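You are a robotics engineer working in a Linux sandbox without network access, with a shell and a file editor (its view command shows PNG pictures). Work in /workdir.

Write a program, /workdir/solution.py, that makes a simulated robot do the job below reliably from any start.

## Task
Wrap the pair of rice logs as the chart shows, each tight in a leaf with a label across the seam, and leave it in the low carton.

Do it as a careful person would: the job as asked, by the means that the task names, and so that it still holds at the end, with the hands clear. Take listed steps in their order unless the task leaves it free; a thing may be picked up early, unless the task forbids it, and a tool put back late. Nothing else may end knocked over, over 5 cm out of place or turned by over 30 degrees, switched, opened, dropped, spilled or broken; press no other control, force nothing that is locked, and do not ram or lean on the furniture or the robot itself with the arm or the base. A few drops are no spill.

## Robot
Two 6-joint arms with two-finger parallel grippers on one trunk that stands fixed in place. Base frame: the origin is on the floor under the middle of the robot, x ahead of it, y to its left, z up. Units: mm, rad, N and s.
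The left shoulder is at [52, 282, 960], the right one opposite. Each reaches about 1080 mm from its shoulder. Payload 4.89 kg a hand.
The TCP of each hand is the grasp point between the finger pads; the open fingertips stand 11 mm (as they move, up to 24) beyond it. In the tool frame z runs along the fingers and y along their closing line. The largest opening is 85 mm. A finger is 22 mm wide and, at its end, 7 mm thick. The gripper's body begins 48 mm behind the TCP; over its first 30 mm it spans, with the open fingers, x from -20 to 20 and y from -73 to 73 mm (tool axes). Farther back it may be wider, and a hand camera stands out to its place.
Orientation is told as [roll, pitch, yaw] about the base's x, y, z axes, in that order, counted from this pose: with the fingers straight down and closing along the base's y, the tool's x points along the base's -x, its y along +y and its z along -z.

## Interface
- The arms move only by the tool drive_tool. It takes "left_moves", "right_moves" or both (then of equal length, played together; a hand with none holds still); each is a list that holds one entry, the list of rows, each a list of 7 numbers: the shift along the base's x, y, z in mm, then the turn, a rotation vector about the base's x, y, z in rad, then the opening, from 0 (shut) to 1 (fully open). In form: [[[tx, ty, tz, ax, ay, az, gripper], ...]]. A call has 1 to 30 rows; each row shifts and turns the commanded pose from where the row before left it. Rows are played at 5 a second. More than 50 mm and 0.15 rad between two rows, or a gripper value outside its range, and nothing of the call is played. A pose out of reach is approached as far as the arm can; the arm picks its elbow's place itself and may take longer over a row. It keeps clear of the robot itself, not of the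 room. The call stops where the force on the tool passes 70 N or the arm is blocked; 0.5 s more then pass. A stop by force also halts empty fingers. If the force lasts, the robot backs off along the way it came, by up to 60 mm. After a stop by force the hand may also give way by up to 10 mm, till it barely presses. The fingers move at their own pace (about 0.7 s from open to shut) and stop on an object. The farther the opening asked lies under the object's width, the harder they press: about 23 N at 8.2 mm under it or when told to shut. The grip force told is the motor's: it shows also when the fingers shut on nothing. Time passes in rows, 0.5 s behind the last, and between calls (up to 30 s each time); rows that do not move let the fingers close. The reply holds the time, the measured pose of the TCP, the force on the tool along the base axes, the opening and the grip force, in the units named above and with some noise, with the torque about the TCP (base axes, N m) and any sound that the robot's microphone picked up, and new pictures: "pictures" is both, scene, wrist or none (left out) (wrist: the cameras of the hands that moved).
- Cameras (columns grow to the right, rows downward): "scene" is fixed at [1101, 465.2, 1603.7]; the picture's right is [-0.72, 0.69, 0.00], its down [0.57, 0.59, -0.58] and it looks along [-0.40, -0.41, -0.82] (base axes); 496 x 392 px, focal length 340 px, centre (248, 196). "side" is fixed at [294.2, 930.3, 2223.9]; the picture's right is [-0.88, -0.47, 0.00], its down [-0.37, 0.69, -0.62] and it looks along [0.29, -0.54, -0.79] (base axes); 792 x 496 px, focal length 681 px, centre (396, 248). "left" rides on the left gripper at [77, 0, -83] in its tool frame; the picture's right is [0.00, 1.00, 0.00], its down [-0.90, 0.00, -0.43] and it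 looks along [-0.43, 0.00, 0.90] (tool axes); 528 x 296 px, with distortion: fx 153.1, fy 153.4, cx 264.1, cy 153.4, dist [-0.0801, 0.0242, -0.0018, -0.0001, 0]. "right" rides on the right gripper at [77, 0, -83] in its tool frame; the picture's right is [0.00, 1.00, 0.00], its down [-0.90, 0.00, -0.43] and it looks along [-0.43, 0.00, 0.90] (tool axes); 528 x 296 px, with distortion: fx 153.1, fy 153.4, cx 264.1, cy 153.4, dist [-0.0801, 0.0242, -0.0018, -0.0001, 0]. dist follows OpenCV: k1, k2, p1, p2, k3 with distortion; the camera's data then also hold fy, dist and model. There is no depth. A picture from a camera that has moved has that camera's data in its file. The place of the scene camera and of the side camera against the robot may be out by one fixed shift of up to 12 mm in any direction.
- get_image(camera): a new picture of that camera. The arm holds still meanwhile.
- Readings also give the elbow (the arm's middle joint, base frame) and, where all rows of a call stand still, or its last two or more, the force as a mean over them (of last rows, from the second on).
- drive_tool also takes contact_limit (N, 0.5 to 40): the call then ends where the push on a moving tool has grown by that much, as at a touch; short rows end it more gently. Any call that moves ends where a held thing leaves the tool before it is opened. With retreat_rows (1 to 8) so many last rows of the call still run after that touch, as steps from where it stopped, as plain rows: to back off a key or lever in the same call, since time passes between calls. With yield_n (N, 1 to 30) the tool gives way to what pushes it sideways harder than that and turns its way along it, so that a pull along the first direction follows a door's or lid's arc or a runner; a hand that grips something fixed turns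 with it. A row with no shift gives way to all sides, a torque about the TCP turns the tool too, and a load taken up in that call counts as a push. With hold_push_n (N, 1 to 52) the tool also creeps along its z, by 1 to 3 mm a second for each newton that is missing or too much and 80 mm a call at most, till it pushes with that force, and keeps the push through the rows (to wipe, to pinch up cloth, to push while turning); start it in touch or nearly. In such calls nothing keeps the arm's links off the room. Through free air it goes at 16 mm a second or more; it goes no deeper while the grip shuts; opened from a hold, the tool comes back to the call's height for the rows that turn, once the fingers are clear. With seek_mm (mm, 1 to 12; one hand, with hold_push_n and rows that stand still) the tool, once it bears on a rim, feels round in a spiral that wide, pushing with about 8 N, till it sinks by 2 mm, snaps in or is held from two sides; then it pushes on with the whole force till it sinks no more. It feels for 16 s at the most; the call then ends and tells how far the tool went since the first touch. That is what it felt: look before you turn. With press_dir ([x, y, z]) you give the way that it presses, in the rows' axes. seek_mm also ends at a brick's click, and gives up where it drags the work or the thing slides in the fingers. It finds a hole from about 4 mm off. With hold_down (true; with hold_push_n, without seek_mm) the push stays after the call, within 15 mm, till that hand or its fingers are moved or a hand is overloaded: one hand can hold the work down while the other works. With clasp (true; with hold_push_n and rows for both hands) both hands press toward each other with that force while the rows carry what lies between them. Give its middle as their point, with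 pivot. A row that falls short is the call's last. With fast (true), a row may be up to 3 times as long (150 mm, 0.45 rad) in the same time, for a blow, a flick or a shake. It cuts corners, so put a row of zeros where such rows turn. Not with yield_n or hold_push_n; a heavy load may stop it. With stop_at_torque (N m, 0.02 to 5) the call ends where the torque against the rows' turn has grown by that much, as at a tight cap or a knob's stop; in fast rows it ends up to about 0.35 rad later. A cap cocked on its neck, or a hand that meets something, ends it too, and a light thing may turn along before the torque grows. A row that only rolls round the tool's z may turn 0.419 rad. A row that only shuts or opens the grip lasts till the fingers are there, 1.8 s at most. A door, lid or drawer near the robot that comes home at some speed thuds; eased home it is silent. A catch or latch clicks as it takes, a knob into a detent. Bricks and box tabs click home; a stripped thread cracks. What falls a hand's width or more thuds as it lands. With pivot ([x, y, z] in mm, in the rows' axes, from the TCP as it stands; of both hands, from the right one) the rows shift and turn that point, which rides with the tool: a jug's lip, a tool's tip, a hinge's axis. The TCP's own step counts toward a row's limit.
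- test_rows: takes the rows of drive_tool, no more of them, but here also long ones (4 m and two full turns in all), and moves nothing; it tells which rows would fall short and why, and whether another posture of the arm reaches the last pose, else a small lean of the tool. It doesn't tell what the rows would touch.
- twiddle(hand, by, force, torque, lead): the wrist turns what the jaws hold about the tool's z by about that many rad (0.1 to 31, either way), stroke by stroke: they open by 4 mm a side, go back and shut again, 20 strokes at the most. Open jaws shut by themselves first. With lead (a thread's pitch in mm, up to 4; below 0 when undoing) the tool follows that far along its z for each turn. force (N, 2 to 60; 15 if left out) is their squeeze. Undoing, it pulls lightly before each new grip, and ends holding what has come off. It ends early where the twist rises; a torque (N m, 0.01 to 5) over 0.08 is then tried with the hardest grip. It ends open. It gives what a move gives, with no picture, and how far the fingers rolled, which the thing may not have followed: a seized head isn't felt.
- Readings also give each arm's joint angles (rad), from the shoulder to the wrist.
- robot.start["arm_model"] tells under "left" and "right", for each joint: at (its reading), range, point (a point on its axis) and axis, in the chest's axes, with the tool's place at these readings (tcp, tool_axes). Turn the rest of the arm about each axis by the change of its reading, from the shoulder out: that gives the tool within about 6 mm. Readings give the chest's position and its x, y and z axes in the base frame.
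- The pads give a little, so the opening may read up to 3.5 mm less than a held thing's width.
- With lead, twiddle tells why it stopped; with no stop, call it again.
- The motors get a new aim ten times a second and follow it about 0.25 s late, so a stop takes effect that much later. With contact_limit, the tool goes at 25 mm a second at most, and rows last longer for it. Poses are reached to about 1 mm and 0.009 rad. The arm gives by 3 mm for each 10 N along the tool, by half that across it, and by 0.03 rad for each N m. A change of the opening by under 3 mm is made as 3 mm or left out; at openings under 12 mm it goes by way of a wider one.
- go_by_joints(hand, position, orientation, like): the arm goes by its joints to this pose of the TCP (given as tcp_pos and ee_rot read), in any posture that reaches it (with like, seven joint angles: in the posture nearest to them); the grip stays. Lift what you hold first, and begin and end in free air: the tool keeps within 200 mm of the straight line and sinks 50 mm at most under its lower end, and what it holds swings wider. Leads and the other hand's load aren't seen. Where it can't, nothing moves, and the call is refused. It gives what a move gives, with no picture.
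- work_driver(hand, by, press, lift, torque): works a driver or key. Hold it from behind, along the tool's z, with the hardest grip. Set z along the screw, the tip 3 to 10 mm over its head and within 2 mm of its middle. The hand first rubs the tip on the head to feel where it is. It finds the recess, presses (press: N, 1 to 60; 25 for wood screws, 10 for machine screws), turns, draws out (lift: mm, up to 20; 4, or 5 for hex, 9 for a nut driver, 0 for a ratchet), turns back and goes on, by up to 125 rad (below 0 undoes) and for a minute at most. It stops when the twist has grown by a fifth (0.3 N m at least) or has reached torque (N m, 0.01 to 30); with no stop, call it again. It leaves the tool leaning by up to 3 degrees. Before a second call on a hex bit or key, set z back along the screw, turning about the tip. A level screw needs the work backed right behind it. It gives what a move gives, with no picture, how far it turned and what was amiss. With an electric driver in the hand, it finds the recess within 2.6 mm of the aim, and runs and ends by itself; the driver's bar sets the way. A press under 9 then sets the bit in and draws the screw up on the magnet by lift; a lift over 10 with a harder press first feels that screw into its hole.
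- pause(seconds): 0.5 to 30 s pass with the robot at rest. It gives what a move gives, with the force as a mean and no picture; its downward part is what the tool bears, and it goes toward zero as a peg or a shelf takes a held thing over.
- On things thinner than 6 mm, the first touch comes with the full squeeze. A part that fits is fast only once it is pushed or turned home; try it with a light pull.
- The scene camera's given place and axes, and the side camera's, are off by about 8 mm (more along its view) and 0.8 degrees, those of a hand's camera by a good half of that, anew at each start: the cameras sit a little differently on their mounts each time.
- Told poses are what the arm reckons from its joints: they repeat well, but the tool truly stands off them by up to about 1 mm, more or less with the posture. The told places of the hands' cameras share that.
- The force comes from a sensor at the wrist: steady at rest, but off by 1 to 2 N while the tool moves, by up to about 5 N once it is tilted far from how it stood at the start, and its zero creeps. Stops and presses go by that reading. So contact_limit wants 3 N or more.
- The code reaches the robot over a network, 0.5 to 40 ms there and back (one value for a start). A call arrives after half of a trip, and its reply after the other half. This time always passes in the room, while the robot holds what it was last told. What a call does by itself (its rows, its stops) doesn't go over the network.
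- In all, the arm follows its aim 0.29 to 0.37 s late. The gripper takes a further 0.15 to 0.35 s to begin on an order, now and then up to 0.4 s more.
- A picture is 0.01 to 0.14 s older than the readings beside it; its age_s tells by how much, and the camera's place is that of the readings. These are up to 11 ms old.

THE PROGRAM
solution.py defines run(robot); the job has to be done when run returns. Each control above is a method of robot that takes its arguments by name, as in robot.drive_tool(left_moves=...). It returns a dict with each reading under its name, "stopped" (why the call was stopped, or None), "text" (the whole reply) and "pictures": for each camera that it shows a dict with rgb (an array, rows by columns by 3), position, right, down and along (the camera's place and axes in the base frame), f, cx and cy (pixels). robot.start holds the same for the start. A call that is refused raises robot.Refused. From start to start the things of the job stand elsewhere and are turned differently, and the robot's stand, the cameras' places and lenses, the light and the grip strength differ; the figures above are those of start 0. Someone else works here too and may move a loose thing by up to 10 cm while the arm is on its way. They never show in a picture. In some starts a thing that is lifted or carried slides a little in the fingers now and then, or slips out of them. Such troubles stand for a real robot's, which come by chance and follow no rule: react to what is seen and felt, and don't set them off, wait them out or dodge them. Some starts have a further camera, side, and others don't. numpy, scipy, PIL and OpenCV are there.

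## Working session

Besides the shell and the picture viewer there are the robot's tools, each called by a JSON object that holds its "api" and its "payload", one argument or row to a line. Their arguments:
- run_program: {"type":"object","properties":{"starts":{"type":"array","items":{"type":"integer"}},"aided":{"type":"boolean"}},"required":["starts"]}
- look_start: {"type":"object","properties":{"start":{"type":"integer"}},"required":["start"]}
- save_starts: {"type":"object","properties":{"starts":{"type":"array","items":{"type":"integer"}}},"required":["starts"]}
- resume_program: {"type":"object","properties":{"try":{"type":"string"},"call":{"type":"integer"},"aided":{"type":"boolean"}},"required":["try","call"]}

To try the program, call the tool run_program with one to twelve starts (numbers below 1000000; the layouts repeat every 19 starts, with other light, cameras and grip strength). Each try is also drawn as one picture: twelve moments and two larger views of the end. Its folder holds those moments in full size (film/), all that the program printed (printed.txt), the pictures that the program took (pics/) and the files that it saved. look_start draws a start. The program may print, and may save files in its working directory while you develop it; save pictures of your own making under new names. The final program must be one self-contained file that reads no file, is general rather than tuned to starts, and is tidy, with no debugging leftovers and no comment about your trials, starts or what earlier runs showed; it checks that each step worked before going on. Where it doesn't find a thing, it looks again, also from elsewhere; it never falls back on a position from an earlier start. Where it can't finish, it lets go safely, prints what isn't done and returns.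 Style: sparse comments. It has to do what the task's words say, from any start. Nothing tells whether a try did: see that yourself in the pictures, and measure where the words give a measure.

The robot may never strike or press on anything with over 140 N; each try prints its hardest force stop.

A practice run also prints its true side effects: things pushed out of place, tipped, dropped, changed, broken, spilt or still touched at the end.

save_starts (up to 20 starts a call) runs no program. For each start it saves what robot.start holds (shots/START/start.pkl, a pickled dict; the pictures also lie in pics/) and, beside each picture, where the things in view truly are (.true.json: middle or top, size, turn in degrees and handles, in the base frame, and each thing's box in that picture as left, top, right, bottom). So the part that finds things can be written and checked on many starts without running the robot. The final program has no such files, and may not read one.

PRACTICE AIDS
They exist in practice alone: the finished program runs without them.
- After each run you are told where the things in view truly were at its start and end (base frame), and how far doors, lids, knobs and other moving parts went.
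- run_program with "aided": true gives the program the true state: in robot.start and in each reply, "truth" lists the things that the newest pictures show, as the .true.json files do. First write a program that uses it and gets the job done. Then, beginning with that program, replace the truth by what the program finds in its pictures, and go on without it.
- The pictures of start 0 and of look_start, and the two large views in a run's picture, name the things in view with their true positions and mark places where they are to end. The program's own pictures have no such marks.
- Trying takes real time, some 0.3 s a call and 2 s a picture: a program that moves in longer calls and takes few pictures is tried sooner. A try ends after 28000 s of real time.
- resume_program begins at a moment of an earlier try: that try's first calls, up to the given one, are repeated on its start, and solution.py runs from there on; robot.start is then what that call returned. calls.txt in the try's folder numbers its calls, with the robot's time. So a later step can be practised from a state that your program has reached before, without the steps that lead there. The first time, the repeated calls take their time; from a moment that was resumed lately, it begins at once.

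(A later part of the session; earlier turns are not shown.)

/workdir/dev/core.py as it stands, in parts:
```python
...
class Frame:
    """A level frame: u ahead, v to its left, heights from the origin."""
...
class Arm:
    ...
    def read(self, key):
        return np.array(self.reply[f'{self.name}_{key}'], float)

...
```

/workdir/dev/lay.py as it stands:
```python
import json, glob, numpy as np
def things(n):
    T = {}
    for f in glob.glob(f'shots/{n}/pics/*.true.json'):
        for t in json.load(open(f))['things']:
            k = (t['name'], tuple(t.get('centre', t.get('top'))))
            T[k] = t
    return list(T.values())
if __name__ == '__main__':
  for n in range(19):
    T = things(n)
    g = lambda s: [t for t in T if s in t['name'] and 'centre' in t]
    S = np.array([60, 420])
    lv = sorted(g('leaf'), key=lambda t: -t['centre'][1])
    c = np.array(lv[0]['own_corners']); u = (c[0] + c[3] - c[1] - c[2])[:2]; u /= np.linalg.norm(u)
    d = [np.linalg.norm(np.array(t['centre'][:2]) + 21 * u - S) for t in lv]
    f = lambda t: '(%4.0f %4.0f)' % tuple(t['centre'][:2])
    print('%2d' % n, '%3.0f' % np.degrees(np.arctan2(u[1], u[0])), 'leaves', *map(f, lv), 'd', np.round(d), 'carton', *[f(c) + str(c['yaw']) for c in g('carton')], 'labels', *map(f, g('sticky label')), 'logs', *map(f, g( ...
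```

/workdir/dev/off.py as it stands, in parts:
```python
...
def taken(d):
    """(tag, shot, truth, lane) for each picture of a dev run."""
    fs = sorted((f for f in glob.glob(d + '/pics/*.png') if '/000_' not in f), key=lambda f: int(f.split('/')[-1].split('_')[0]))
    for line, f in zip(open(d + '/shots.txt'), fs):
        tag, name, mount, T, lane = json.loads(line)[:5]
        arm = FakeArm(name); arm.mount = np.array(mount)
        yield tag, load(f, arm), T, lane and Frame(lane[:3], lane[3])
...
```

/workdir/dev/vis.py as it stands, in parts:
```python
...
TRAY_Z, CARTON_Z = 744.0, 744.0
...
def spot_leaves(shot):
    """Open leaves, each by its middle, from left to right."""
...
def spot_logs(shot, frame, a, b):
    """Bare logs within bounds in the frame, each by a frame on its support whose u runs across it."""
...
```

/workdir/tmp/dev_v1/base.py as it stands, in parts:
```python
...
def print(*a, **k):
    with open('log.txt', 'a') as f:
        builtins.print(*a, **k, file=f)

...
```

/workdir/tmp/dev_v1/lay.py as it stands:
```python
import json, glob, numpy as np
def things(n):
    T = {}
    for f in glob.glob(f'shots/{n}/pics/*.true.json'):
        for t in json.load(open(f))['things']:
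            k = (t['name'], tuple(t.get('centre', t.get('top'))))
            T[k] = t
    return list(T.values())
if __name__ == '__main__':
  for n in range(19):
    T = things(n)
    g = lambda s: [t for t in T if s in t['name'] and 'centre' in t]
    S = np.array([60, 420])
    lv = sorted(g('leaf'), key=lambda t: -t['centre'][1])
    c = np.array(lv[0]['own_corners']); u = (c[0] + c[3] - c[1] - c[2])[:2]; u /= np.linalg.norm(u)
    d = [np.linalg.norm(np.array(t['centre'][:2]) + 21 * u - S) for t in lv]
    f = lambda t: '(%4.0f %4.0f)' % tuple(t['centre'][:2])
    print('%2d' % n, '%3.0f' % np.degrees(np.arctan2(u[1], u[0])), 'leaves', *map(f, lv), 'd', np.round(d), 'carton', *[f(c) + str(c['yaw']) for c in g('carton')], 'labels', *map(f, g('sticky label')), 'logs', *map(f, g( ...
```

```bash
cd /workdir; cat dev/dev.py dev/dbg.py dev/mk.sh dev/out.sh dev/tr.py dev/off.py dev/mont.py; cat dev/dry2.py; ls runs/022_start210; cat runs/022_start210/log.txt | head -60
```

```text
import json
np.set_printoptions(precision=1, suppress=True, linewidth=200)
_path = Arm.path
def traced(self, way, *a, **k):
    import inspect
    stop = None
    try:
        _path(self, way, *a, **k)
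    except Stopped as e:
        stop = str(e); raise
    finally:
        p, R = self.measured()
        with open('trace.txt', 'a') as f:
            f.write(json.dumps([self.name, [s.function for s in inspect.stack()[1:4]], self.reply['t'], way[-1][0].round(1).tolist(), (p - way[-1][0]).round(1).tolist(),
                                Rot.from_matrix(R @ way[-1][1].T).as_rotvec(degrees=True).round(1).tolist(), self.read('ft_force').tolist(), self.width, float(self.read('gripper_force')), stop]) + '\n')
Arm.path = traced
class DevJob(Job):
    last = {}
    def look(self, arm, tag=''):
        self.last = r = self.robot.get_image(camera=arm.name)
        with open('shots.txt', 'a') as f:
            f.write(json.dumps([tag, arm.name, arm.mount.tolist(), [t for t in r.get('truth', []) if 'centre' in t], getattr(self, 'lane', None) and [*self.lane.o, self.lane.yaw],
                                arm.reply['t'], list(map(float, r['pictures'][arm.name]['position']))]) + '\n')
        return Shot(arm, r['pictures'][arm.name])
    def note(self, tag, arm=None, g=None):
        s = tag
        if tag == 'roll':
            roll, shot, g = arm, g, self.lane
            s += ' %s yaw %.1f tail %d turn %d fit %.2f %.2f' % (g.local(roll.o)[:2], roll.yaw - g.yaw, tail_of(shot, roll), label_turn(shot, roll), *spot_roll.fit)
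        elif tag == 'laid':
            label, g = arm, self.lane
            s += ' %s fit %.2f %.2f' % (label and (g.local(label.o)[:2], round(label.yaw - g.yaw, 1)), *spot_label.fit)
        elif arm:
            s += ' t%.0f Fz%.0f w%.1f g%.0f' % (arm.reply['t'], arm.read('ft_force')[2], arm.width, arm.read('gripper_force'))
        if g is None or 'truth' not in self.robot.start:
            return print(s)
        if tag in ('fold', 'drawn', 'landed', 'hung', 'trouble'):
            self.look(arm or self.left, 'dbg')
        r = self.last
        f = lambda c, d: '(%.0f/%.0f h%.0f b%.0f)' % (g.local(c)[0], g.local(d)[0], (g.local(c)[2] + g.local(d)[2]) / 2, (g.local(c)[1] + g.local(d)[1]) / 2)
        many = tag.startswith('packed')
        near = lambda name: [t for t in sorted(truth(r, name), key=lambda t: np.linalg.norm(np.array(t['centre']) - g.at(10)))[:1 + many] if np.linalg.norm(np.array(t['centre']) - g.o) < 150]
        s += ' |'
        for t in near('leaf'):
            c = t['own_corners']
            s += ' in' + f(c[1], c[2]) + ' out' + f(c[0], c[3]) + ' top %.0f' % (t['top_z'] - g.o[2])
        for t in near('log'):
            s += ' log(%.0f %.0f h%.0f)' % tuple(g.local(t['centre'])) + ' box %.0f' % (t['foot_top_z'][1] - t['foot_top_z'][0])
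        for t in near('sticky label'):
            c = t['own_corners']
            s += ' label' + f(c[0], c[1]) + f(c[2], c[3])
        print(s)

def run(robot):
    try:
        DevJob(robot).run()
        print('DONE')
    except Exception:
        import traceback
        print(traceback.format_exc()[-700:])

import builtins
def print(*a, **k):
    with open('log.txt', 'a') as f:
        builtins.print(*a, **k, file=f)

def truth(r, name):
    return [t for t in r.get('truth', []) if name in t['name'] and 'centre' in t]
#!/bin/bash
cd /workdir; cat dev/core.py dev/vis.py dev/job.py dev/dbg.py ${1:-dev/dev.py} > solution.py
#!/bin/bash
for d in $(ls -d runs/$1_start* | sort -V); do echo "== $d"; cat $d/printed.txt; cat $(find $d -name log.txt) </dev/null; done
import sys, json, glob
d = glob.glob(f'runs/{sys.argv[1]}_start{sys.argv[2]}')[0]
t0, t1 = float(sys.argv[3]), float(sys.argv[4])
for l in open(d + '/trace.txt'):
    n, w, t, p, e, r, f, width, g, stop = json.loads(l)
    if t0 <= t <= t1: print(n[0], '%.0f' % t, '<'.join(w[:2]), 'e', *e, 'r', *r, 'F', *['%.0f' % v for v in f], 'w%.1f g%.0f' % (width, g), (stop or '')[:40])
import sys, json, glob, pickle, re
sys.path.insert(0, 'dev')
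from lay import things
for f in ('core', 'vis'): exec(open(f'dev/{f}.py').read())
class FakeArm:
    def __init__(s, name): s.name = name; s.mount = np.zeros(6)
def load(f, arm):
    p = json.load(open(f[:-4] + '.json')); p['rgb'] = cv2.imread(f)[..., ::-1]
    s = Shot(arm, p); s.file = f
    return s
def shots_of(d):
    arms = {n: FakeArm(n) for n in ('left', 'right')}
    tags = [l.split()[1] for l in open(glob.glob(d + '/**/log.txt', recursive=True)[0]) if l.startswith('shot')]
    fs = sorted((f for f in glob.glob(d + '/pics/*.png') if '/000_' not in f), key=lambda f: int(f.split('/')[-1].split('_')[0]))
    out = {}
    for t, f in zip(tags, fs):
        n = f[:-4].split('_')[-1]
        out.setdefault((n, t), []).append(load(f, arms[n]))
    return arms, out
def true_of(d, name):
    n = int(re.findall(r'start(\d+)', d)[0]) % 19
    return [t for t in things(n) if name in t['name'] and 'centre' in t]
def runs(n): return sorted(glob.glob(f'runs/{n}_*'), key=lambda d: int(re.findall(r'start(\d+)', d)[0]))
np.set_printoptions(precision=1, suppress=True, linewidth=200)
def calibrated(d):
    arms, S = shots_of(d)
    lv = spot_leaves(S['left', 'survey'][0])
    for n in arms:
        if (n, 'cal') in S: align(S[n, 'cal'] + S[n, 'survey'][:1], lv, leaf_outline, LEAFY, (12, 6, 3, 2), True)
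    return arms, S
def true_holder(d):
    k = np.array([t['own_corners'] for t in true_of(d, 'sticky label')])
    top = k[:, :2].mean((0, 1)); foot = k[:, 2:].mean((0, 1))
    across = k[1].mean(0) - k[0].mean(0)
    across *= np.sign(across[0])
    return Frame((*top[:2], 0), heading(across) + 90), top, foot
def taken(d):
    """(tag, shot, truth, lane) for each picture of a dev run."""
    fs = sorted((f for f in glob.glob(d + '/pics/*.png') if '/000_' not in f), key=lambda f: int(f.split('/')[-1].split('_')[0]))
    for line, f in zip(open(d + '/shots.txt'), fs):
        tag, name, mount, T, lane = json.loads(line)[:5]
        arm = FakeArm(name); arm.mount = np.array(mount)
        yield tag, load(f, arm), T, lane and Frame(lane[:3], lane[3])
def nearest(T, name, p):
    return min((t for t in T if name in t['name']), key=lambda t: np.linalg.norm(np.array(t['centre']) - p), default=None)
import sys, cv2, glob, numpy as np
# usage: mont.py out scale cols files...
out, sc, cols = sys.argv[1], float(sys.argv[2]), int(sys.argv[3])
ims=[]
for f in sys.argv[4:]:
    crop=None
    if ':' in f:
        f,c=f.split(':'); crop=list(map(int,c.split(',')))
    im=cv2.imread(f)
    if crop: im=im[crop[1]:crop[3],crop[0]:crop[2]]
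    im=cv2.resize(im,None,fx=sc,fy=sc,interpolation=cv2.INTER_CUBIC)
    cv2.putText(im,'/'.join(f.split('/')[-3::2]),(4,14),0,0.45,(0,0,255),1)
    ims.append(im)
h=max(i.shape[0] for i in ims); w=max(i.shape[1] for i in ims)
ims=[cv2.copyMakeBorder(i,0,h-i.shape[0]+2,0,w-i.shape[1]+2,0) for i in ims]
while len(ims)%cols: ims.append(np.zeros_like(ims[0]))
cv2.imwrite(out,np.vstack([np.hstack(ims[i:i+cols]) for i in range(0,len(ims),cols)]))
# kinematic dry run with the finders replaced by the truth
import sys, pickle, numpy as np
sys.path.insert(0, 'dev')
from lay import things
ns = {}
for f in ('core', 'vis', 'job', 'kin'): exec(open(f'dev/{f}.py').read(), ns)
globals().update({k: v for k, v in ns.items() if not k.startswith('__')})
np.set_printoptions(precision=1, suppress=True, linewidth=200)
class Fake:
    class Refused(Exception): pass
    def __init__(s, n):
        s.start = pickle.load(open(f'shots/{n}/start.pkl', 'rb'))
        s.k = {a: Kin(s.start, a) for a in ('left', 'right')}
        s.q = {a: s.k[a].q0.copy() for a in s.k}
        s.p = {a: np.array(s.start[a + '_tcp_pos'], float) for a in s.k}
        s.R = {a: Rot.from_euler('xyz', s.start[a + '_ee_rot']).as_matrix() @ TOOL_DOWN for a in s.k}
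        s.w = {a: 85 for a in s.k}; s.t = 0; s.n = 0; s.arm = {a: Arm(s, a) for a in s.k}; s.worst = (99,); s.close = (999,)
    def reply(s):
        r = dict(s.start); r['stopped'] = None; r['t'] = s.t
        for a in s.k: r[a + '_tcp_pos'] = s.p[a]; r[a + '_ee_rot'] = Rot.from_matrix(s.R[a] @ TOOL_DOWN).as_euler('xyz')
        for a in s.k: r[a + '_gripper_width'] = s.w[a] + 1; r[a + '_gripper_force'] = 5
        return r
    def get_image(s, camera): return s.reply()
    def drive_tool(s, **kw):
        import inspect
        where = [f.function for f in inspect.stack(0)[2:5]]
        s.n += 1
        for a in s.k:
            for row in kw.get(a + '_moves', [[]])[0]:
                assert np.linalg.norm(row[:3]) <= 50 and np.linalg.norm(row[3:6]) <= 0.15 and 0 <= row[6] <= 1
                s.w[a] = row[6] * 85; s.p[a] = s.p[a] + row[:3]; s.R[a] = Rot.from_rotvec(row[3:6]).as_matrix() @ s.R[a]; s.t += 0.2
                sp = s.arm[a].spare((s.p[a], s.R[a])); roll = s.arm[a].roll_of(s.p[a], s.R[a])
                s.worst = min(s.worst, (round(sp), a, where))
                if abs(roll) > 170: print('ROLL', a, where, roll)
                seg = lambda n: s.p[n] - np.linspace(0, 300, 11)[:, None] * s.R[n][:, 2]
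                s.close = min(s.close, (round(np.linalg.norm(seg('left')[2:, None] - seg('right')[2:], axis=2).min()), a, where))
        s.t += 0.5
        return s.reply()
def go(n):
    T = things(n); get = lambda s: [t for t in T if s in t['name'] and 'centre' in t]
    uniq = lambda L: [t for i, t in enumerate(L) if all(np.linalg.norm(np.array(t['centre']) - u['centre']) > 5 for u in L[:i])]
    lv = [Frame(t['centre'], heading(np.array(t['own_corners'])[[0, 3]].sum(0) - np.array(t['own_corners'])[[1, 2]].sum(0))) for t in sorted(uniq(get('leaf')), key=lambda t: -t['centre'][1])]
    logs = [Frame((*t['centre'][:2], 744), t['yaw']) for t in uniq(get('log'))]
    k = np.array([t['own_corners'] for t in uniq(get('sticky label'))]); across = k[1].mean(0) - k[0].mean(0); across *= np.sign(across[0])
    holder = Frame((*k[:, :2].mean((0, 1))[:2], 740), heading(across) + 90)
    c = get('carton')[0]
    fake = Fake(n); job = ns['Job'](fake)
    st = dict(strokes=0)
    def sl(shot, frame, a, b):
        if a == (-70, 70): return []
        return list(logs[len(job.packed):]) if frame.o[2] < 750 else [frame.moved(28.5)]
    def sh(*a): return holder, list(LABEL_PLACES[len(job.packed):])
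    def sb(shot, guess): return guess
    sh.fit = (0, 0); sb.fit = 0
    out = []
    stroke = job.stroke
    def counted(*a): st['strokes'] += 1; return stroke(*a)
    job.stroke = counted
    job.look = lambda *a: None
    ns.update(spot_leaves=lambda s: lv[len(job.packed):], align=lambda s, f, *a, **k: (f, 1), spot_logs=sl, spot_carton=lambda *a: Frame((*c['centre'][:2], 740), c['yaw']),
              spot_blue=lambda s: holder, spot_holder=sh, spot_roll=lambda s, g, *a: g, spot_board=sb, supported=lambda s, b, t: t, spot_label=lambda s, g: g,
              tail_of=lambda *a: (45, 28, 15, 15, 15, 15)[st['strokes'] % 6], label_turn=lambda *a: 180 if st['strokes'] % 6 else 0,
              print=lambda *a, **k: out.append(a))
    job.note = lambda tag, *a: out.append((tag,)) if tag.split()[0] in ('lane', 'carry', 'label') else None
    job.run()
    print(n, 't%.0f' % fake.t, fake.n, fake.worst, fake.close, '\n    ', *[' '.join(map(str, o)) + ';' for o in out])
for n in (map(int, sys.argv[1:]) if sys.argv[1:] else range(19)): go(n)
calls.txt
film
film.png
log.txt
pics
printed.txt
shots.txt
solution.py
trace.txt
cal 1.00
board [ 0.2 -0.2  0. ] 0.1 fit 0.79
cal 1.00
Trying again: the log is not in sight
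trouble
Trying again: the left hand missed its grip
trouble
Trying again: the log is not in sight
trouble
Trying again: the log is not in sight
trouble
Trying again: the log is not in sight
trouble
Trying again: the log is not in sight
trouble
Traceback (most recent call last):
  File "solution.py", line 1219, in run
    DevJob(robot).run()
    ~~~~~~~~~~~~~~~~~^^
  File "solution.py", line 1153, in run
    self.make_roll(leaves_left)
    ~~~~~~~~~~~~~~^^^^^^^^^^^^^
  File "solution.py", line 1148, in make_roll
    raise Trouble('too many tries')
<run_path>.Trouble: too many tries
```

View /workdir/start0/pics/000_side.png

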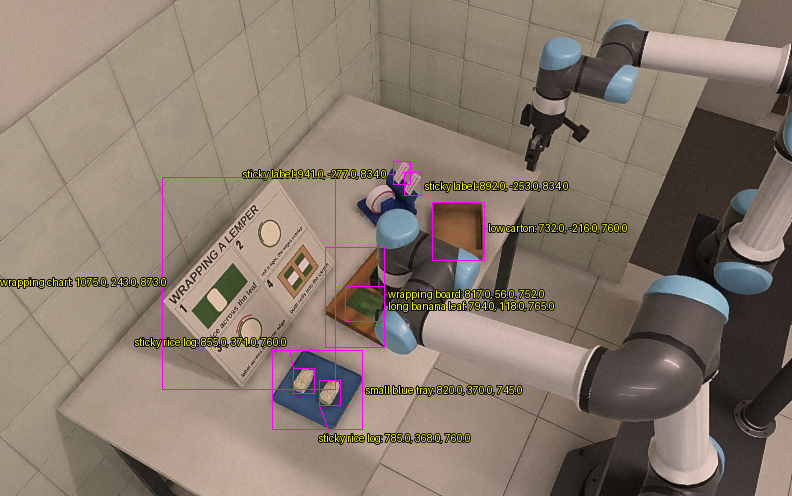

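```bash
cd /workdir; cat > tmp/t2.py <<'EOF'
exec(open('dev/off.py').read())
d = sys.argv[1]
for tag, s, T, lane in taken(d):
    if tag == 'log':
        logs = spot_logs(s, Frame((0, 0, TRAY_Z), 0), (560, 975), (-200, 700))
        print(s.file.split('/')[-1], s.position, len(spot_leaves(s)), [(l.o[:2], round(l.yaw)) for l in logs], [np.array(t['centre']) for t in T if 'log' in t['name']])
EOF
python3 tmp/t2.py runs/022_start210
```

```text
035_left.png [ 759.5   76.2 1109.6] 2 [(array([ 602.5, -142.5]), -8), (array([771.2, 199. ]), -6), (array([839.8, 189.5]), -11)] [array([768., 198., 760.]), array([837., 188., 760.])]
037_left.png [ 516.5 -131.3  912.9] 1 [] [array([768., 198., 760.]), array([837., 188., 760.])]
040_left.png [578.3 -69.6 962.8] 2 [] [array([768., 198., 760.]), array([837., 188., 760.])]
042_left.png [ 500.1 -116.1  950. ] 2 [(array([769.6, 201.6]), -26)] [array([768., 198., 760.]), array([837., 188., 760.])]
049_left.png [ 758.5   75.5 1109.5] 2 [(array([ 603.6, -140.1]), -8), (array([839.4, 188.6]), -6), (array([771., 199.]), -8)] [array([768., 198., 760.]), array([837., 188., 760.])]
052_left.png [ 516.7 -130.   912.9] 1 [] [array([768., 198., 760.]), array([837., 188., 760.])]
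054_left.png [579.1 -68.7 963.1] 2 [] [array([768., 198., 760.]), array([837., 188., 760.])]
057_left.png [ 429.2 -177.   913. ] 0 [] [array([768., 198., 760.]), array([837., 188., 760.])]
059_left.png [ 325.8 -233.8  912.6] 0 [] [array([768., 198., 760.]), array([837., 188., 760.])]
061_left.png [ 408.6 -156.5  963.9] 0 [] [array([768., 198., 760.]), array([837., 188., 760.])]
064_left.png [ 279.3 -237.6  912.6] 0 [] [array([768., 198., 760.]), array([837., 188., 760.])]
066_left.png [ 366.4 -166.8  963.5] 0 [] [array([768., 198., 760.]), array([837., 188., 760.])]
069_left.png [ 279. -185.  951.] 0 [] [array([768., 198., 760.]), array([837., 188., 760.])]
081_left.png [ 759.6   73.8 1109.9] 2 [(array([ 601.5, -145. ]), -6), (array([771. , 199.5]), -6), (array([839.2, 189.3]), -6)] [array([768., 198., 760.]), array([837., 188., 760.])]
083_left.png [ 515.6 -139.6  912.3] 1 [] [array([768., 198., 760.]), array([837., 188., 760.])]
086_left.png [577.5 -76.1 962.3] 2 [] [array([768., 198., 760.]), array([837., 188., 760.])]
088_left.png [ 499.7 -121.2  949.7] 2 [(array([769.1, 202. ]), -24)] [array([768., 198., 760.]), array([837., 188., 760.])]
095_left.png [ 759.2   72.8 1109.5] 2 [(array([ 603.3, -151.1]), -10), (array([771.3, 198.4]), -6), (array([839.6, 188.5]), -7)] [array([768., 198., 760.]), array([837., 188., 760.])]
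098_left.png [ 517.8 -139.5  911.5] 1 [(array([769.9, 186.4]), -43)] [array([768., 198., 760.]), array([837., 188., 760.])]
100_left.png [579.4 -81.8 961.4] 2 [] [array([768., 198., 760.]), array([837., 188., 760.])]
102_left.png [ 435.7 -193.7  911.5] 0 [] [array([768., 198., 760.]), array([837., 188., 760.])]
105_left.png [ 506.6 -117.7  961.4] 1 [] [array([768., 198., 760.]), array([837., 188., 760.])]
107_left.png [ 424.2 -154.5  948.7] 1 [(array([846.9, 201.9]), -47)] [array([768., 198., 760.]), array([837., 188., 760.])]
114_left.png [ 758.    73.7 1108.4] 2 [(array([ 602., -143.]), -8), (array([839.2, 188.9]), -7), (array([770.5, 199. ]), -7)] [array([768., 198., 760.]), array([837., 188., 760.])]
116_left.png [ 515.8 -133.6  911.6] 1 [] [array([768., 198., 760.]), array([837., 188., 760.])]
119_left.png [577.2 -72.9 961.4] 2 [] [array([768., 198., 760.]), array([837., 188., 760.])]
121_left.png [ 499.6 -118.4  949.1] 2 [(array([769.8, 203.2]), -24)] [array([768., 198., 760.]), array([837., 188., 760.])]
128_left.png [ 758.    73.4 1108.4] 2 [(array([ 602., -143.]), -9), (array([770.5, 199. ]), -6), (array([839.2, 188.4]), -7)] [array([768., 198., 760.]), array([837., 188., 760.])]
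130_left.png [ 515.8 -132.   912. ] 1 [(array([770.5, 202. ]), -30)] [array([768., 198., 760.]), array([837., 188., 760.])]
132_left.png [577.2 -72.7 961.9] 2 [] [array([768., 198., 760.]), array([837., 188., 760.])]
135_left.png [ 499.1 -118.5  948.8] 2 [(array([769.7, 203.1]), -23)] [array([768., 198., 760.]), array([837., 188., 760.])]
```

```bash
cd /workdir; python3 dev/mont.py tmp/m.png 1.4 1 runs/022_start210/pics/035_left.png runs/022_start210/pics/037_left.png
```

```text
(no output)
```

View /workdir/tmp/m.png

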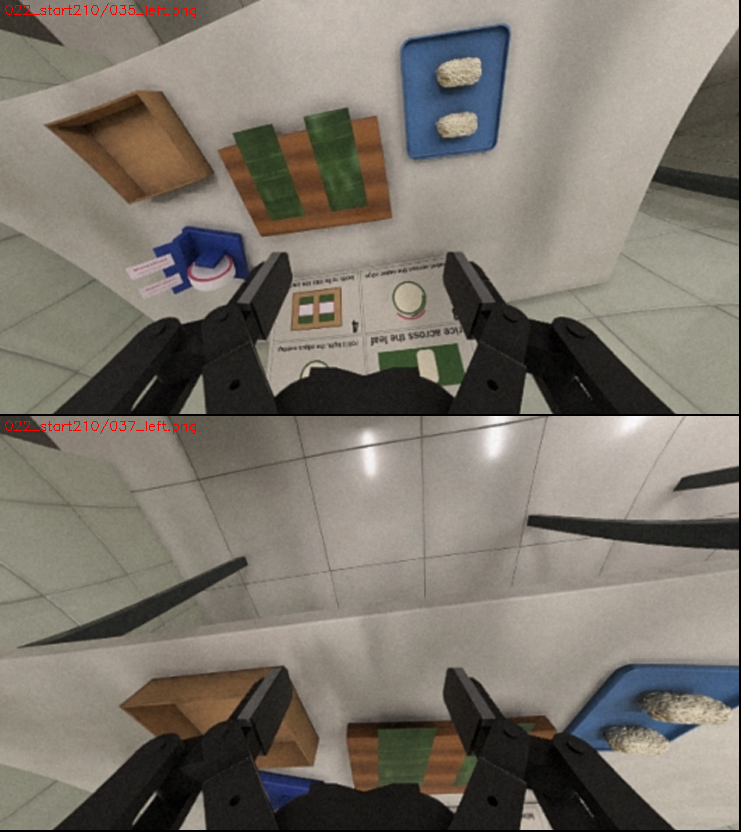

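```bash
cd /workdir; cat dev/e15.py dev/e16.py; for d in runs/017_* runs/018_*; do echo == $d; cut -c1-170 $d/printed.txt | head -24; done | head -120
```

```text
def run(robot):
    k = variant(robot)
    s = {0: 110, 1: 116, 2: 122, 4: 110, 5: 116, 6: 122}[k]
    t, deep = ((38, 3), (30, 2))[k // 3 > 0]
    print('s', s, 't', t, 'deep', deep)
    L, Rr = Arm(robot, 'left'), Arm(robot, 'right')
    lf = Leaf(max(truth(robot.start, 'leaf'), key=lambda t: t['centre'][1]))
    place(L, (785, 368), lf, s)
    watch_side(Rr, lf, 80)
    g = roll_frame(lf.P(s), np.degrees(lf.yaw))
    f = lambda *a: finger(lf, *a, side=1)
    L.path([f(-30, 40, 45, 0)])
    L.path([f(-15, -12, 45, 0), f(3, -13, 45, 0), f(12, 3, 45, 0), f(28, 24, 40, 0), f(s - 55, 38, 30, 0)], step=12)
    L.go(g=41/85)
    L.path([f(s - 10, 40, 28, 41)], step=6)
    line(robot, 'right', g, 'over')
    L.path([f(s + 1, 39, t - 3, 41), f(s + 9, 37, t, 41), grasp(g, 0, 0, -t, 41, -1, side=1)], step=6, turn=0.08)
    line(robot, 'right', g, 'tilted')
    L.path([grasp(g, 0, 0, -t * i / 4, 41, deep * min(1, (4 - i) / 2.5), side=1) for i in (3, 2, 1, 0)], step=6, turn=0.08)
    line(robot, 'right', g, 'upright')
    L.go(g=33 / 85); st(L)
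    line(robot, 'right', g, 'gripped')
    g = roll_frame(lf.P(75, -12), np.degrees(lf.yaw) + 90)
    G = lambda *a: grasp(g, *a, deep=deep, side=1)
    Rr.go(Rr.p - 60 * lf.v + 30 * UP)
    L.path([(L.p + 30 * UP + 10 * lf.u, None), (L.p + 90 * UP + 10 * lf.u, None)], step=15)
    L.path([G(85, 90, 0)], turn=0.149)
    watch_near(Rr, lf)
    line(robot, 'left', g, 'air')
    L.path([G(*w) for w in ((85, 72, 0), (62, 66, 0), (44, 58, 0), (27, 44, 3), (15, 30, 15))], step=8, turn=0.1)
    line(robot, 'right', g, 'laid')
    L.path([G(*w) for w in ((6, 20, 35), (0, 15, 52))], step=8, turn=0.1)
    line(robot, 'right', g, 'swung')
    low = 36 + (3 - deep) * 2.3
    L.path([G(-2, 8, 50), G(-4, 3.5, 45), G(-6, -0.3, low)], step=2)
    line(robot, 'right', g, 'down')
    L.path([G(-22, -0.3, low)], step=3); st(L)
    line(robot, 'right', g, 'drawn')
    L.path([G(-22 + 0.3 * (p - low), 0.27 * (p - low), p) for p in (42, 46, 50)], turn=0.06); st(L)
    line(robot, 'right', g, 'pivoted')
    free(L, g)
    line(robot, 'right', g, 'free')
def run(robot):
    k = variant(robot)
    s = {0: 106, 1: 112, 2: 118, 4: 106, 5: 112, 6: 118}[k]
    deep = (0.5, 2.5)[k // 3 > 0]
    print('s', s, 'deep', deep)
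    L, Rr = Arm(robot, 'left'), Arm(robot, 'right')
    lf = Leaf(max(truth(robot.start, 'leaf'), key=lambda t: t['centre'][1]))
    place(L, (785, 368), lf, s)
    watch_side(Rr, lf, 80)
    g = roll_frame(lf.P(s), np.degrees(lf.yaw))
    f = lambda *a: finger(lf, *a, side=1)
    L.path([f(-30, 40, 45, 0)])
    L.path([f(-15, -12, 45, 0), f(3, -13, 45, 0), f(12, 3, 45, 0), f(28, 24, 40, 0), f(s - 55, 38, 25, 0)], step=12)
    W = 66
    L.path([f(s - 50, 39, 22, 20), f(s - 40, 40, 20, 43), f(s - 30, 40, 18, W), f(s - 10, 39, 18, W)], step=10)
    line(robot, 'right', g, 'over')
    L.path([f(s + 6, 37, 17, W), f(s + 13, 34.5, 15, W), f(s + 19.5, 27, 9, W), f(s + 21, 20, 3, W), f(s + 21, 17 - deep, 0, W)], step=6, turn=0.08)
    line(robot, 'right', g, 'down')
    L.path([f(s + 21 - (W - w) / 20, 17 - deep, 0, w) for w in np.linspace(W, 39, 7)[1:]])
    line(robot, 'right', g, 'narrow')
    L.go(g=33 / 85); st(L)
    line(robot, 'right', g, 'gripped')
    g = roll_frame(lf.P(75, -12), np.degrees(lf.yaw) + 90)
    G = lambda *a: grasp(g, *a, deep=deep, side=1)
    Rr.go(Rr.p - 60 * lf.v + 30 * UP)
    L.path([(L.p + 30 * UP + 10 * lf.u, None), (L.p + 90 * UP + 10 * lf.u, None)], step=15)
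    L.path([G(85, 90, 0)], turn=0.149)
    watch_near(Rr, lf)
    line(robot, 'left', g, 'air')
    L.path([G(*w) for w in ((85, 72, 0), (62, 66, 0), (44, 58, 0), (27, 44, 3), (15, 30, 15))], step=8, turn=0.1)
    line(robot, 'right', g, 'laid')
    L.path([G(*w) for w in ((6, 20, 35), (0, 15, 52))], step=8, turn=0.1)
    line(robot, 'right', g, 'swung')
    low = 36 + (3 - deep) * 2.7
    L.path([G(-2, 8, 50), G(-4, 3.5, 45), G(-6, -0.5, low)], step=2)
    line(robot, 'right', g, 'down')
    L.path([G(-22, -0.5, low)], step=3); st(L)
    line(robot, 'right', g, 'drawn')
    L.go(g=42 / 85)
    line(robot, 'right', g, 'opened')
    p = L.p + 3 * UP
    q = p + 14 * g.u + 7 * UP
    L.path([(p + g.u, None), (q, None), (q - 25 * L.R[:, 2], None)], step=6)
    line(robot, 'right', g, 'free')
== runs/017_start0
== runs/017_start114
== runs/017_start19
== runs/017_start38
== runs/017_start76
== runs/017_start95
== runs/018_start0
== runs/018_start114
== runs/018_start19
== runs/018_start38
== runs/018_start76
== runs/018_start95
```

```bash
cd /workdir; for d in runs/017_* runs/018_start76 runs/018_start95; do echo == $d; cat $(find $d -name log.txt) | cut -c1-150 | egrep -v "^ *(t|L|w) " | egrep "^s |over|tilted|upright|gripped|air|down|narrow|drawn|free"; done | head -90
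```

```text
== runs/017_start0
s 110 t 38 deep 3
[Fz1 w56.4 g4] [Fz0 w56.4 g4] over      in(23/24 h48 b1) out(55/56 h0 b0) top 49 log(1 0 h17) box 33
tilted    in(41/42 h23 b0) out(55/56 h0 b0) top 35 log(1 0 h17) box 33
upright   in(25/26 h1 b0) out(55/56 h0 b0) top 35 log(1 0 h17) box 33
[Fz1 w34.6 g5] gripped   in(21/22 h1 b0) out(55/56 h0 b0) top 35 log(-0 0 h17) box 33
air       in(106/104 h92 b2) out(107/105 h30 b-4) top 126 log(85 1 h108) box 33
down      in(-6/-8 h1 b2) out(34/31 h0 b-5) top 38 log(-6 -0 h18) box 46
[Fz4 w35.6 g6] drawn     in(-22/-23 h1 b2) out(28/28 h0 b-3) top 37 log(-22 -0 h18) box 46
free      in(8/10 h53 b-2) out(23/24 h0 b-2) top 54 log(-30 -1 h17) box 33
== runs/017_start114
s 122 t 30 deep 2
[Fz-0 w56.0 g4] [Fz0 w56.0 g4] over      in(26/28 h42 b0) out(43/44 h0 b0) top 42 log(1 -1 h17) box 33
tilted    in(31/31 h20 b-0) out(43/44 h0 b0) top 36 log(1 -1 h17) box 33
upright   in(21/24 h7 b-0) out(43/44 h0 b0) top 37 log(1 -1 h17) box 33
[Fz2 w34.8 g6] gripped   in(17/19 h6 b-0) out(43/44 h0 b0) top 35 log(-1 -1 h17) box 33
air       in(105/106 h96 b1) out(104/102 h27 b-3) top 126 log(86 -1 h107) box 33
down      in(-0/-1 h0 b0) out(37/36 h0 b-3) top 39 log(-5 -1 h18) box 46
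[Fz1 w35.6 g9] drawn     in(-15/-16 h1 b1) out(31/30 h0 b-2) top 39 log(-20 -1 h18) box 45
free      in(3/3 h62 b-2) out(27/27 h0 b-3) top 63 log(-29 -2 h17) box 33
== runs/017_start19
s 116 t 38 deep 3
[Fz0 w54.5 g0] [Fz-0 w54.5 g0] over      in(18/18 h47 b0) out(58/58 h0 b-1) top 48
tilted    in(43/44 h26 b1) out(66/66 h0 b-1) top 33
upright   in(47/48 h2 b-0) out(66/66 h0 b-1) top 26
[Fz-0 w33.5 g0] gripped   in(44/44 h1 b0) out(66/66 h0 b-1) top 27
air       in(48/-22 h0 b58) out(46/-24 h0 b-107) top 2
down      in(48/-22 h0 b58) out(46/-24 h0 b-107) top 2
[Fz0 w33.5 g0] drawn     in(48/-22 h0 b58) out(46/-24 h0 b-107) top 2
free      in(48/-22 h0 b58) out(46/-24 h0 b-107) top 2
== runs/017_start38
s 122 t 38 deep 3
[Fz1 w56.4 g4] [Fz1 w56.4 g4] over      in(27/30 h42 b1) out(43/44 h0 b0) top 43 log(1 0 h17) box 34
tilted    in(33/34 h24 b-1) out(43/44 h0 b0) top 35 log(1 0 h17) box 33
upright   in(22/24 h2 b-1) out(43/44 h0 b0) top 35 log(1 0 h17) box 33
[Fz0 w34.8 g5] gripped   in(17/20 h2 b-1) out(43/45 h0 b1) top 35 log(-0 0 h17) box 34
air       in(106/105 h92 b-1) out(106/106 h38 b-4) top 126 log(86 -0 h108) box 34
down      in(-3/-4 h0 b-1) out(27/27 h0 b-4) top 38 log(-5 -0 h18) box 45
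[Fz2 w35.6 g6] drawn     in(-17/-18 h0 b-1) out(26/27 h0 b-3) top 38 log(-20 -0 h18) box 45
free      in(2/6 h62 b-2) out(22/22 h0 b-2) top 65 log(-28 0 h17) box 33
== runs/017_start76
s 110 t 30 deep 2
[Fz-0 w54.5 g0] [Fz-0 w54.5 g0] over      in(2/2 h46 b1) out(66/67 h0 b0) top 47
tilted    in(38/39 h20 b0) out(66/68 h0 b0) top 20
upright   in(41/42 h12 b1) out(66/67 h0 b0) top 18
[Fz0 w32.8 g0] gripped   in(41/42 h10 b1) out(66/67 h0 b0) top 17
air       in(46/-23 h-0 b60) out(47/-22 h0 b-99) top 8
down      in(47/-23 h0 b63) out(48/-22 h0 b-98) top 11
[Fz-0 w32.8 g0] drawn     in(45/-25 h0 b62) out(48/-22 h0 b-97) top 12
free      in(47/-23 h-1 b63) out(55/-15 h0 b-99) top 7
== runs/017_start95
s 116 t 30 deep 2
[Fz1 w56.2 g6] [Fz0 w56.2 g6] over      in(26/28 h46 b1) out(49/50 h0 b0) top 47 log(1 1 h17) box 33
tilted    in(34/33 h22 b-2) out(49/50 h0 b0) top 35 log(1 1 h17) box 33
upright   in(24/27 h6 b-2) out(49/50 h0 b0) top 37 log(1 1 h17) box 33
[Fz-0 w34.7 g7] gripped   in(18/21 h5 b-2) out(49/50 h0 b0) top 35 log(1 1 h17) box 34
air       in(106/106 h96 b-2) out(98/98 h26 b-4) top 125 log(86 -1 h107) box 34
down      in(-2/-0 h0 b-3) out(38/35 h0 b-6) top 39 log(-5 -1 h18) box 46
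[Fz4 w35.5 g10] drawn     in(-16/-16 h0 b-2) out(34/31 h0 b-6) top 39 log(-20 -1 h18) box 45
free      in(1/7 h56 b-1) out(28/29 h0 b-4) top 58 log(-29 -2 h17) box 33
== runs/018_start76
s 106 deep 2.5
[Fz2 w56.0 g7] [Fz2 w56.0 g6] over      in(-6/-4 h51 b0) out(59/60 h0 b0) top 52 log(1 0 h17) box 34
down      in(33/32 h2 b1) out(59/60 h0 b0) top 35 log(1 0 h17) box 34
narrow    in(30/31 h3 b1) out(58/58 h0 b-0) top 36 log(-0 -0 h17) box 34
[Fz-0 w34.8 g6] gripped   in(24/26 h1 b1) out(58/58 h0 b-0) top 35 log(-0 -0 h17) box 34
air       in(107/105 h90 b2) out(61/61 h20 b-3) top 126 log(86 -0 h108) box 33
down      in(-8/-8 h0 b1) out(31/32 h0 b-2) top 38 log(-6 -1 h18) box 45
[Fz2 w35.2 g11] drawn     in(-22/-22 h1 b1) out(26/26 h0 b-2) top 38 log(-21 -1 h18) box 44
free      in(-22/-21 h1 b1) out(26/26 h0 b-2) top 36 log(-16 -1 h18) box 47
== runs/018_start95
s 112 deep 2.5
[Fz1 w56.2 g6] [Fz-1 w56.2 g5] over      in(26/28 h46 b2) out(53/54 h0 b0) top 46 log(1 0 h17) box 33
down      in(25/26 h3 b0) out(53/54 h0 b0) top 37 log(1 0 h17) box 33
narrow    in(22/24 h3 b-0) out(53/54 h0 b0) top 40 log(-1 0 h17) box 33
[Fz0 w34.7 g7] gripped   in(17/20 h2 b-0) out(53/54 h0 b0) top 40 log(-0 0 h17) box 33
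air       in(104/104 h93 b1) out(80/81 h23 b-1) top 129 log(85 1 h108) box 33
down      in(-4/-5 h1 b1) out(33/34 h0 b-1) top 43 log(-6 -0 h18) box 46
[Fz5 w35.5 g11] drawn     in(-18/-19 h1 b0) out(25/26 h0 b0) top 43 log(-20 -0 h18) box 46
free      in(-18/-19 h1 b0) out(25/26 h0 b0) top 36 log(-16 -1 h18) box 47
```

```bash
cd /workdir; python3 dev/tr.py 022 224 0 400 | grep ^l | head -75
```

```text
l 5 travel<find e -0.7 1.5 0.0 r 0.0 0.2 0.1 F -0 -0 0 w85.3 g0 
l 9 travel<calibrate e 0.5 1.2 -0.3 r 0.0 0.1 -0.1 F 0 0 1 w85.3 g0 
l 12 travel<calibrate e -0.4 0.6 -0.3 r -0.0 0.0 -0.1 F 0 -0 0 w85.3 g0 
l 15 travel<calibrate e -0.2 1.0 -0.2 r -0.1 0.1 -0.2 F -1 0 1 w85.3 g0 
l 21 travel<park e -0.1 1.7 -1.5 r 0.1 0.0 -0.0 F 0 -0 -0 w85.3 g0 
l 51 travel<find e -0.5 2.6 -0.3 r -0.2 -0.0 0.1 F 0 -1 -0 w85.3 g0 
l 54 travel<find e -0.4 1.9 -1.5 r -0.2 0.1 -0.2 F -0 -1 0 w85.3 g0 
l 56 travel<lay_log e -0.7 2.0 -1.2 r -0.1 0.1 -0.2 F -0 -0 1 w72.5 g0 
l 58 feel<lay_log e -0.3 2.1 -2.1 r -0.2 0.1 -0.1 F -0 -0 0 w72.5 g0 
l 59 grip<clamp e -0.0 2.0 -0.5 r -0.1 0.1 -0.1 F 0 -0 1 w56.1 g6 
l 60 lay_log<make_bed e -0.4 1.8 -1.4 r -0.1 0.1 -0.1 F -0 -0 -0 w56.1 g6 
l 63 travel<lay_log e -0.4 3.0 -1.9 r -0.0 0.2 0.0 F 0 0 0 w56.1 g6 
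l 65 lay_log<make_bed e -0.0 2.1 -1.2 r -0.0 0.2 -0.1 F -0 -0 -1 w56.1 g6 
l 66 feel<lay_log e -0.0 2.1 -1.1 r -0.0 0.2 -0.1 F -0 -1 1 w56.1 g5 stopped in row 2 (left hand): the force 
l 67 grip<lay_log e 0.0 0.0 0.0 r 0.0 0.0 0.0 F -0 -1 1 w70.8 g0 
l 69 lay_log<make_bed e -0.2 -0.1 0.3 r 0.1 -0.3 0.0 F -1 0 -1 w85.3 g0 
l 70 travel<find e -0.3 -0.6 0.5 r 0.1 -0.3 0.0 F 0 -1 -0 w85.3 g0 
l 74 travel<fold e -1.4 0.8 -0.7 r 0.2 -0.2 0.2 F -2 -1 1 w0.0 g30 
l 78 fold<roll_up e -1.0 0.2 -0.6 r 0.0 -0.2 0.2 F -1 -1 1 w0.0 g30 
l 79 grip<fold e -1.0 0.3 -0.5 r 0.0 -0.2 0.2 F -0 -1 0 w38.9 g0 
l 84 fold<roll_up e -1.8 1.4 -0.2 r 0.2 -0.1 0.1 F 0 0 1 w38.9 g0 
l 84 grip<clamp e -1.5 0.6 0.2 r 0.2 -0.2 0.1 F 0 -1 1 w34.9 g11 
l 86 tuck<roll_up e -1.7 1.2 0.0 r 0.2 -0.1 0.1 F -0 -0 0 w34.9 g11 
l 90 travel<tuck e -1.7 1.1 -0.5 r -0.2 -0.2 0.0 F 0 -0 -0 w34.9 g11 
l 92 tuck<roll_up e -1.3 1.2 -0.5 r 0.1 -0.2 0.1 F -0 -1 -0 w34.9 g11 
l 95 tuck<roll_up e -1.6 1.6 -0.7 r 0.3 -0.3 -0.1 F -0 -2 -0 w35.7 g15 
l 98 tuck<roll_up e -1.2 0.9 1.1 r -0.1 -0.1 -0.1 F -0 -1 4 w35.3 g13 
l 100 tuck<roll_up e -0.7 0.1 1.1 r -0.3 -0.1 0.0 F -0 -5 3 w35.3 g13 
l 101 grip<tuck e -1.3 1.1 0.1 r -0.3 -0.1 0.0 F 1 -2 3 w42.4 g0 
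l 104 tuck<roll_up e -1.1 1.5 -0.4 r -0.3 -0.1 0.0 F 1 -2 0 w42.4 g0 
l 105 travel<find e -0.8 1.3 0.1 r -0.1 -0.3 0.1 F 0 -1 0 w85.3 g0 
l 107 travel<take e -1.1 1.5 -0.6 r -0.1 -0.3 0.0 F -1 0 -0 w46.0 g0 
l 109 feel<take e -1.0 0.9 -0.6 r -0.0 -0.3 0.0 F -0 0 0 w46.0 g0 
l 110 grip<clamp e -0.9 0.1 1.5 r -0.3 -0.4 0.1 F -0 -4 4 w36.8 g10 
l 112 turn<stroke e -0.7 -0.7 2.1 r -0.2 -0.4 -0.3 F 1 -2 4 w35.9 g10 
l 114 grip<release e -0.9 -1.1 2.4 r -0.2 -0.4 -0.3 F 0 -1 -0 w44.1 g0 
l 115 release<stroke e -1.3 1.1 -0.2 r -0.2 -0.4 0.2 F 1 -1 0 w44.1 g0 
l 117 travel<find e -1.3 0.7 0.3 r -0.2 -0.1 0.2 F 0 -0 -0 w84.8 g0 
l 118 travel<take e -1.3 1.1 -0.3 r -0.1 -0.0 0.1 F -1 -0 -0 w45.6 g0 
l 121 feel<take e -0.4 0.2 -0.2 r -0.1 -0.0 0.0 F -1 0 0 w45.6 g0 
l 122 grip<clamp e -0.4 0.1 0.3 r -0.2 -0.1 0.0 F -1 -1 3 w37.2 g14 
l 124 turn<stroke e -1.0 -0.1 1.4 r -0.1 -0.3 0.0 F 0 -2 2 w35.9 g9 
l 125 grip<release e -0.8 0.3 0.0 r 0.0 -0.3 0.0 F 0 -2 -0 w44.1 g0 
l 126 release<stroke e -0.7 0.1 0.0 r 0.0 -0.4 -0.1 F 0 -1 0 w44.1 g0 
l 128 travel<find e -0.5 -0.1 0.1 r 0.0 -0.2 0.0 F 1 -1 -0 w85.3 g0 
l 155 travel<find e -0.4 0.9 0.3 r 0.0 -0.2 0.2 F 1 -1 0 w85.3 g0 
l 157 travel<take e -1.0 0.7 0.1 r 0.0 -0.1 0.1 F -0 0 -0 w46.4 g0 
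l 159 feel<take e -0.6 -0.5 -0.0 r 0.0 -0.1 0.1 F -1 -0 -0 w46.4 g0 
l 160 grip<clamp e -0.5 -0.5 0.5 r 0.0 -0.2 0.1 F -0 0 0 w36.8 g16 
l 162 put_label<make_roll e -1.3 -0.3 0.5 r -0.0 -0.1 0.2 F -1 1 -1 w36.3 g14 
l 165 put_label<make_roll e -1.4 -1.1 0.5 r -0.2 -0.1 0.2 F -0 -2 0 w36.3 g14 
l 167 turn<put_label e -1.5 -1.5 0.8 r -0.1 -0.4 0.2 F -1 -4 1 w37.2 g17 
l 176 turn<put_label e -1.0 -0.7 0.9 r 0.2 -0.3 -0.1 F 0 -1 0 w36.3 g14 
l 178 grip<release e -1.1 -0.6 0.9 r 0.2 -0.3 -0.1 F 1 -1 0 w44.3 g0 
l 179 release<put_label e -1.0 -0.3 0.2 r 0.2 -0.3 -0.1 F 1 -1 0 w44.3 g0 
l 191 travel<find e -1.5 -0.4 0.6 r -0.1 -0.1 -0.0 F -0 0 0 w84.8 g0 
l 192 travel<take e -1.2 0.2 0.4 r -0.0 -0.2 0.1 F -1 0 1 w46.0 g0 
l 195 feel<take e -0.5 -0.5 -0.0 r -0.0 -0.1 0.1 F -0 -0 -0 w46.0 g0 
l 196 grip<clamp e -0.5 -0.6 0.5 r -0.0 -0.1 0.1 F -0 -1 0 w36.8 g12 
l 198 turn<stroke e -0.8 -0.9 0.7 r 0.0 -0.3 -0.2 F 0 -1 1 w36.8 g13 
l 199 grip<release e -0.9 -0.9 0.6 r -0.1 -0.3 -0.2 F 0 -1 1 w44.1 g0 
l 200 release<stroke e -1.4 -0.1 0.2 r -0.1 -0.3 -0.2 F 1 -1 0 w44.1 g0 
l 202 travel<find e -1.2 -0.8 0.5 r 0.1 0.0 0.3 F 0 -1 0 w85.3 g0 
l 204 travel<take e -0.5 -0.4 0.7 r 0.0 -0.4 0.1 F -0 0 -0 w46.4 g0 
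l 206 feel<take e -0.8 -0.9 1.0 r -0.0 -0.3 0.1 F -0 0 0 w46.4 g0 
l 207 grip<clamp e -0.8 -0.7 1.3 r -0.0 -0.3 0.1 F -1 1 1 w36.8 g9 
l 209 turn<stroke e -0.7 -1.6 2.1 r -0.1 -0.5 -0.1 F 1 -3 2 w36.3 g11 
l 211 grip<release e -0.7 -1.6 1.2 r -0.1 -0.5 -0.1 F 0 -1 1 w44.7 g0 
l 212 release<stroke e -0.5 -1.5 1.1 r -0.1 -0.5 -0.2 F 1 -2 0 w44.3 g0 
l 213 travel<find e -0.9 -1.3 1.1 r 0.0 -0.1 0.2 F 1 -0 -0 w84.8 g0 
l 215 travel<take e -0.4 -1.4 0.9 r -0.1 -0.3 0.0 F -0 -0 0 w46.0 g0 
l 217 feel<take e 0.4 -1.5 1.3 r -0.0 -0.2 0.0 F -0 1 1 w46.0 g0 
l 219 grip<clamp e 0.5 -1.5 1.4 r -0.0 -0.2 0.0 F -1 1 0 w37.6 g13 
l 221 turn<stroke e -0.1 -1.8 1.8 r 0.2 -0.3 0.2 F 0 -1 1 w36.3 g12 
l 222 grip<release e -0.1 -1.9 1.8 r 0.2 -0.3 0.2 F 1 -0 1 w44.3 g0 
```

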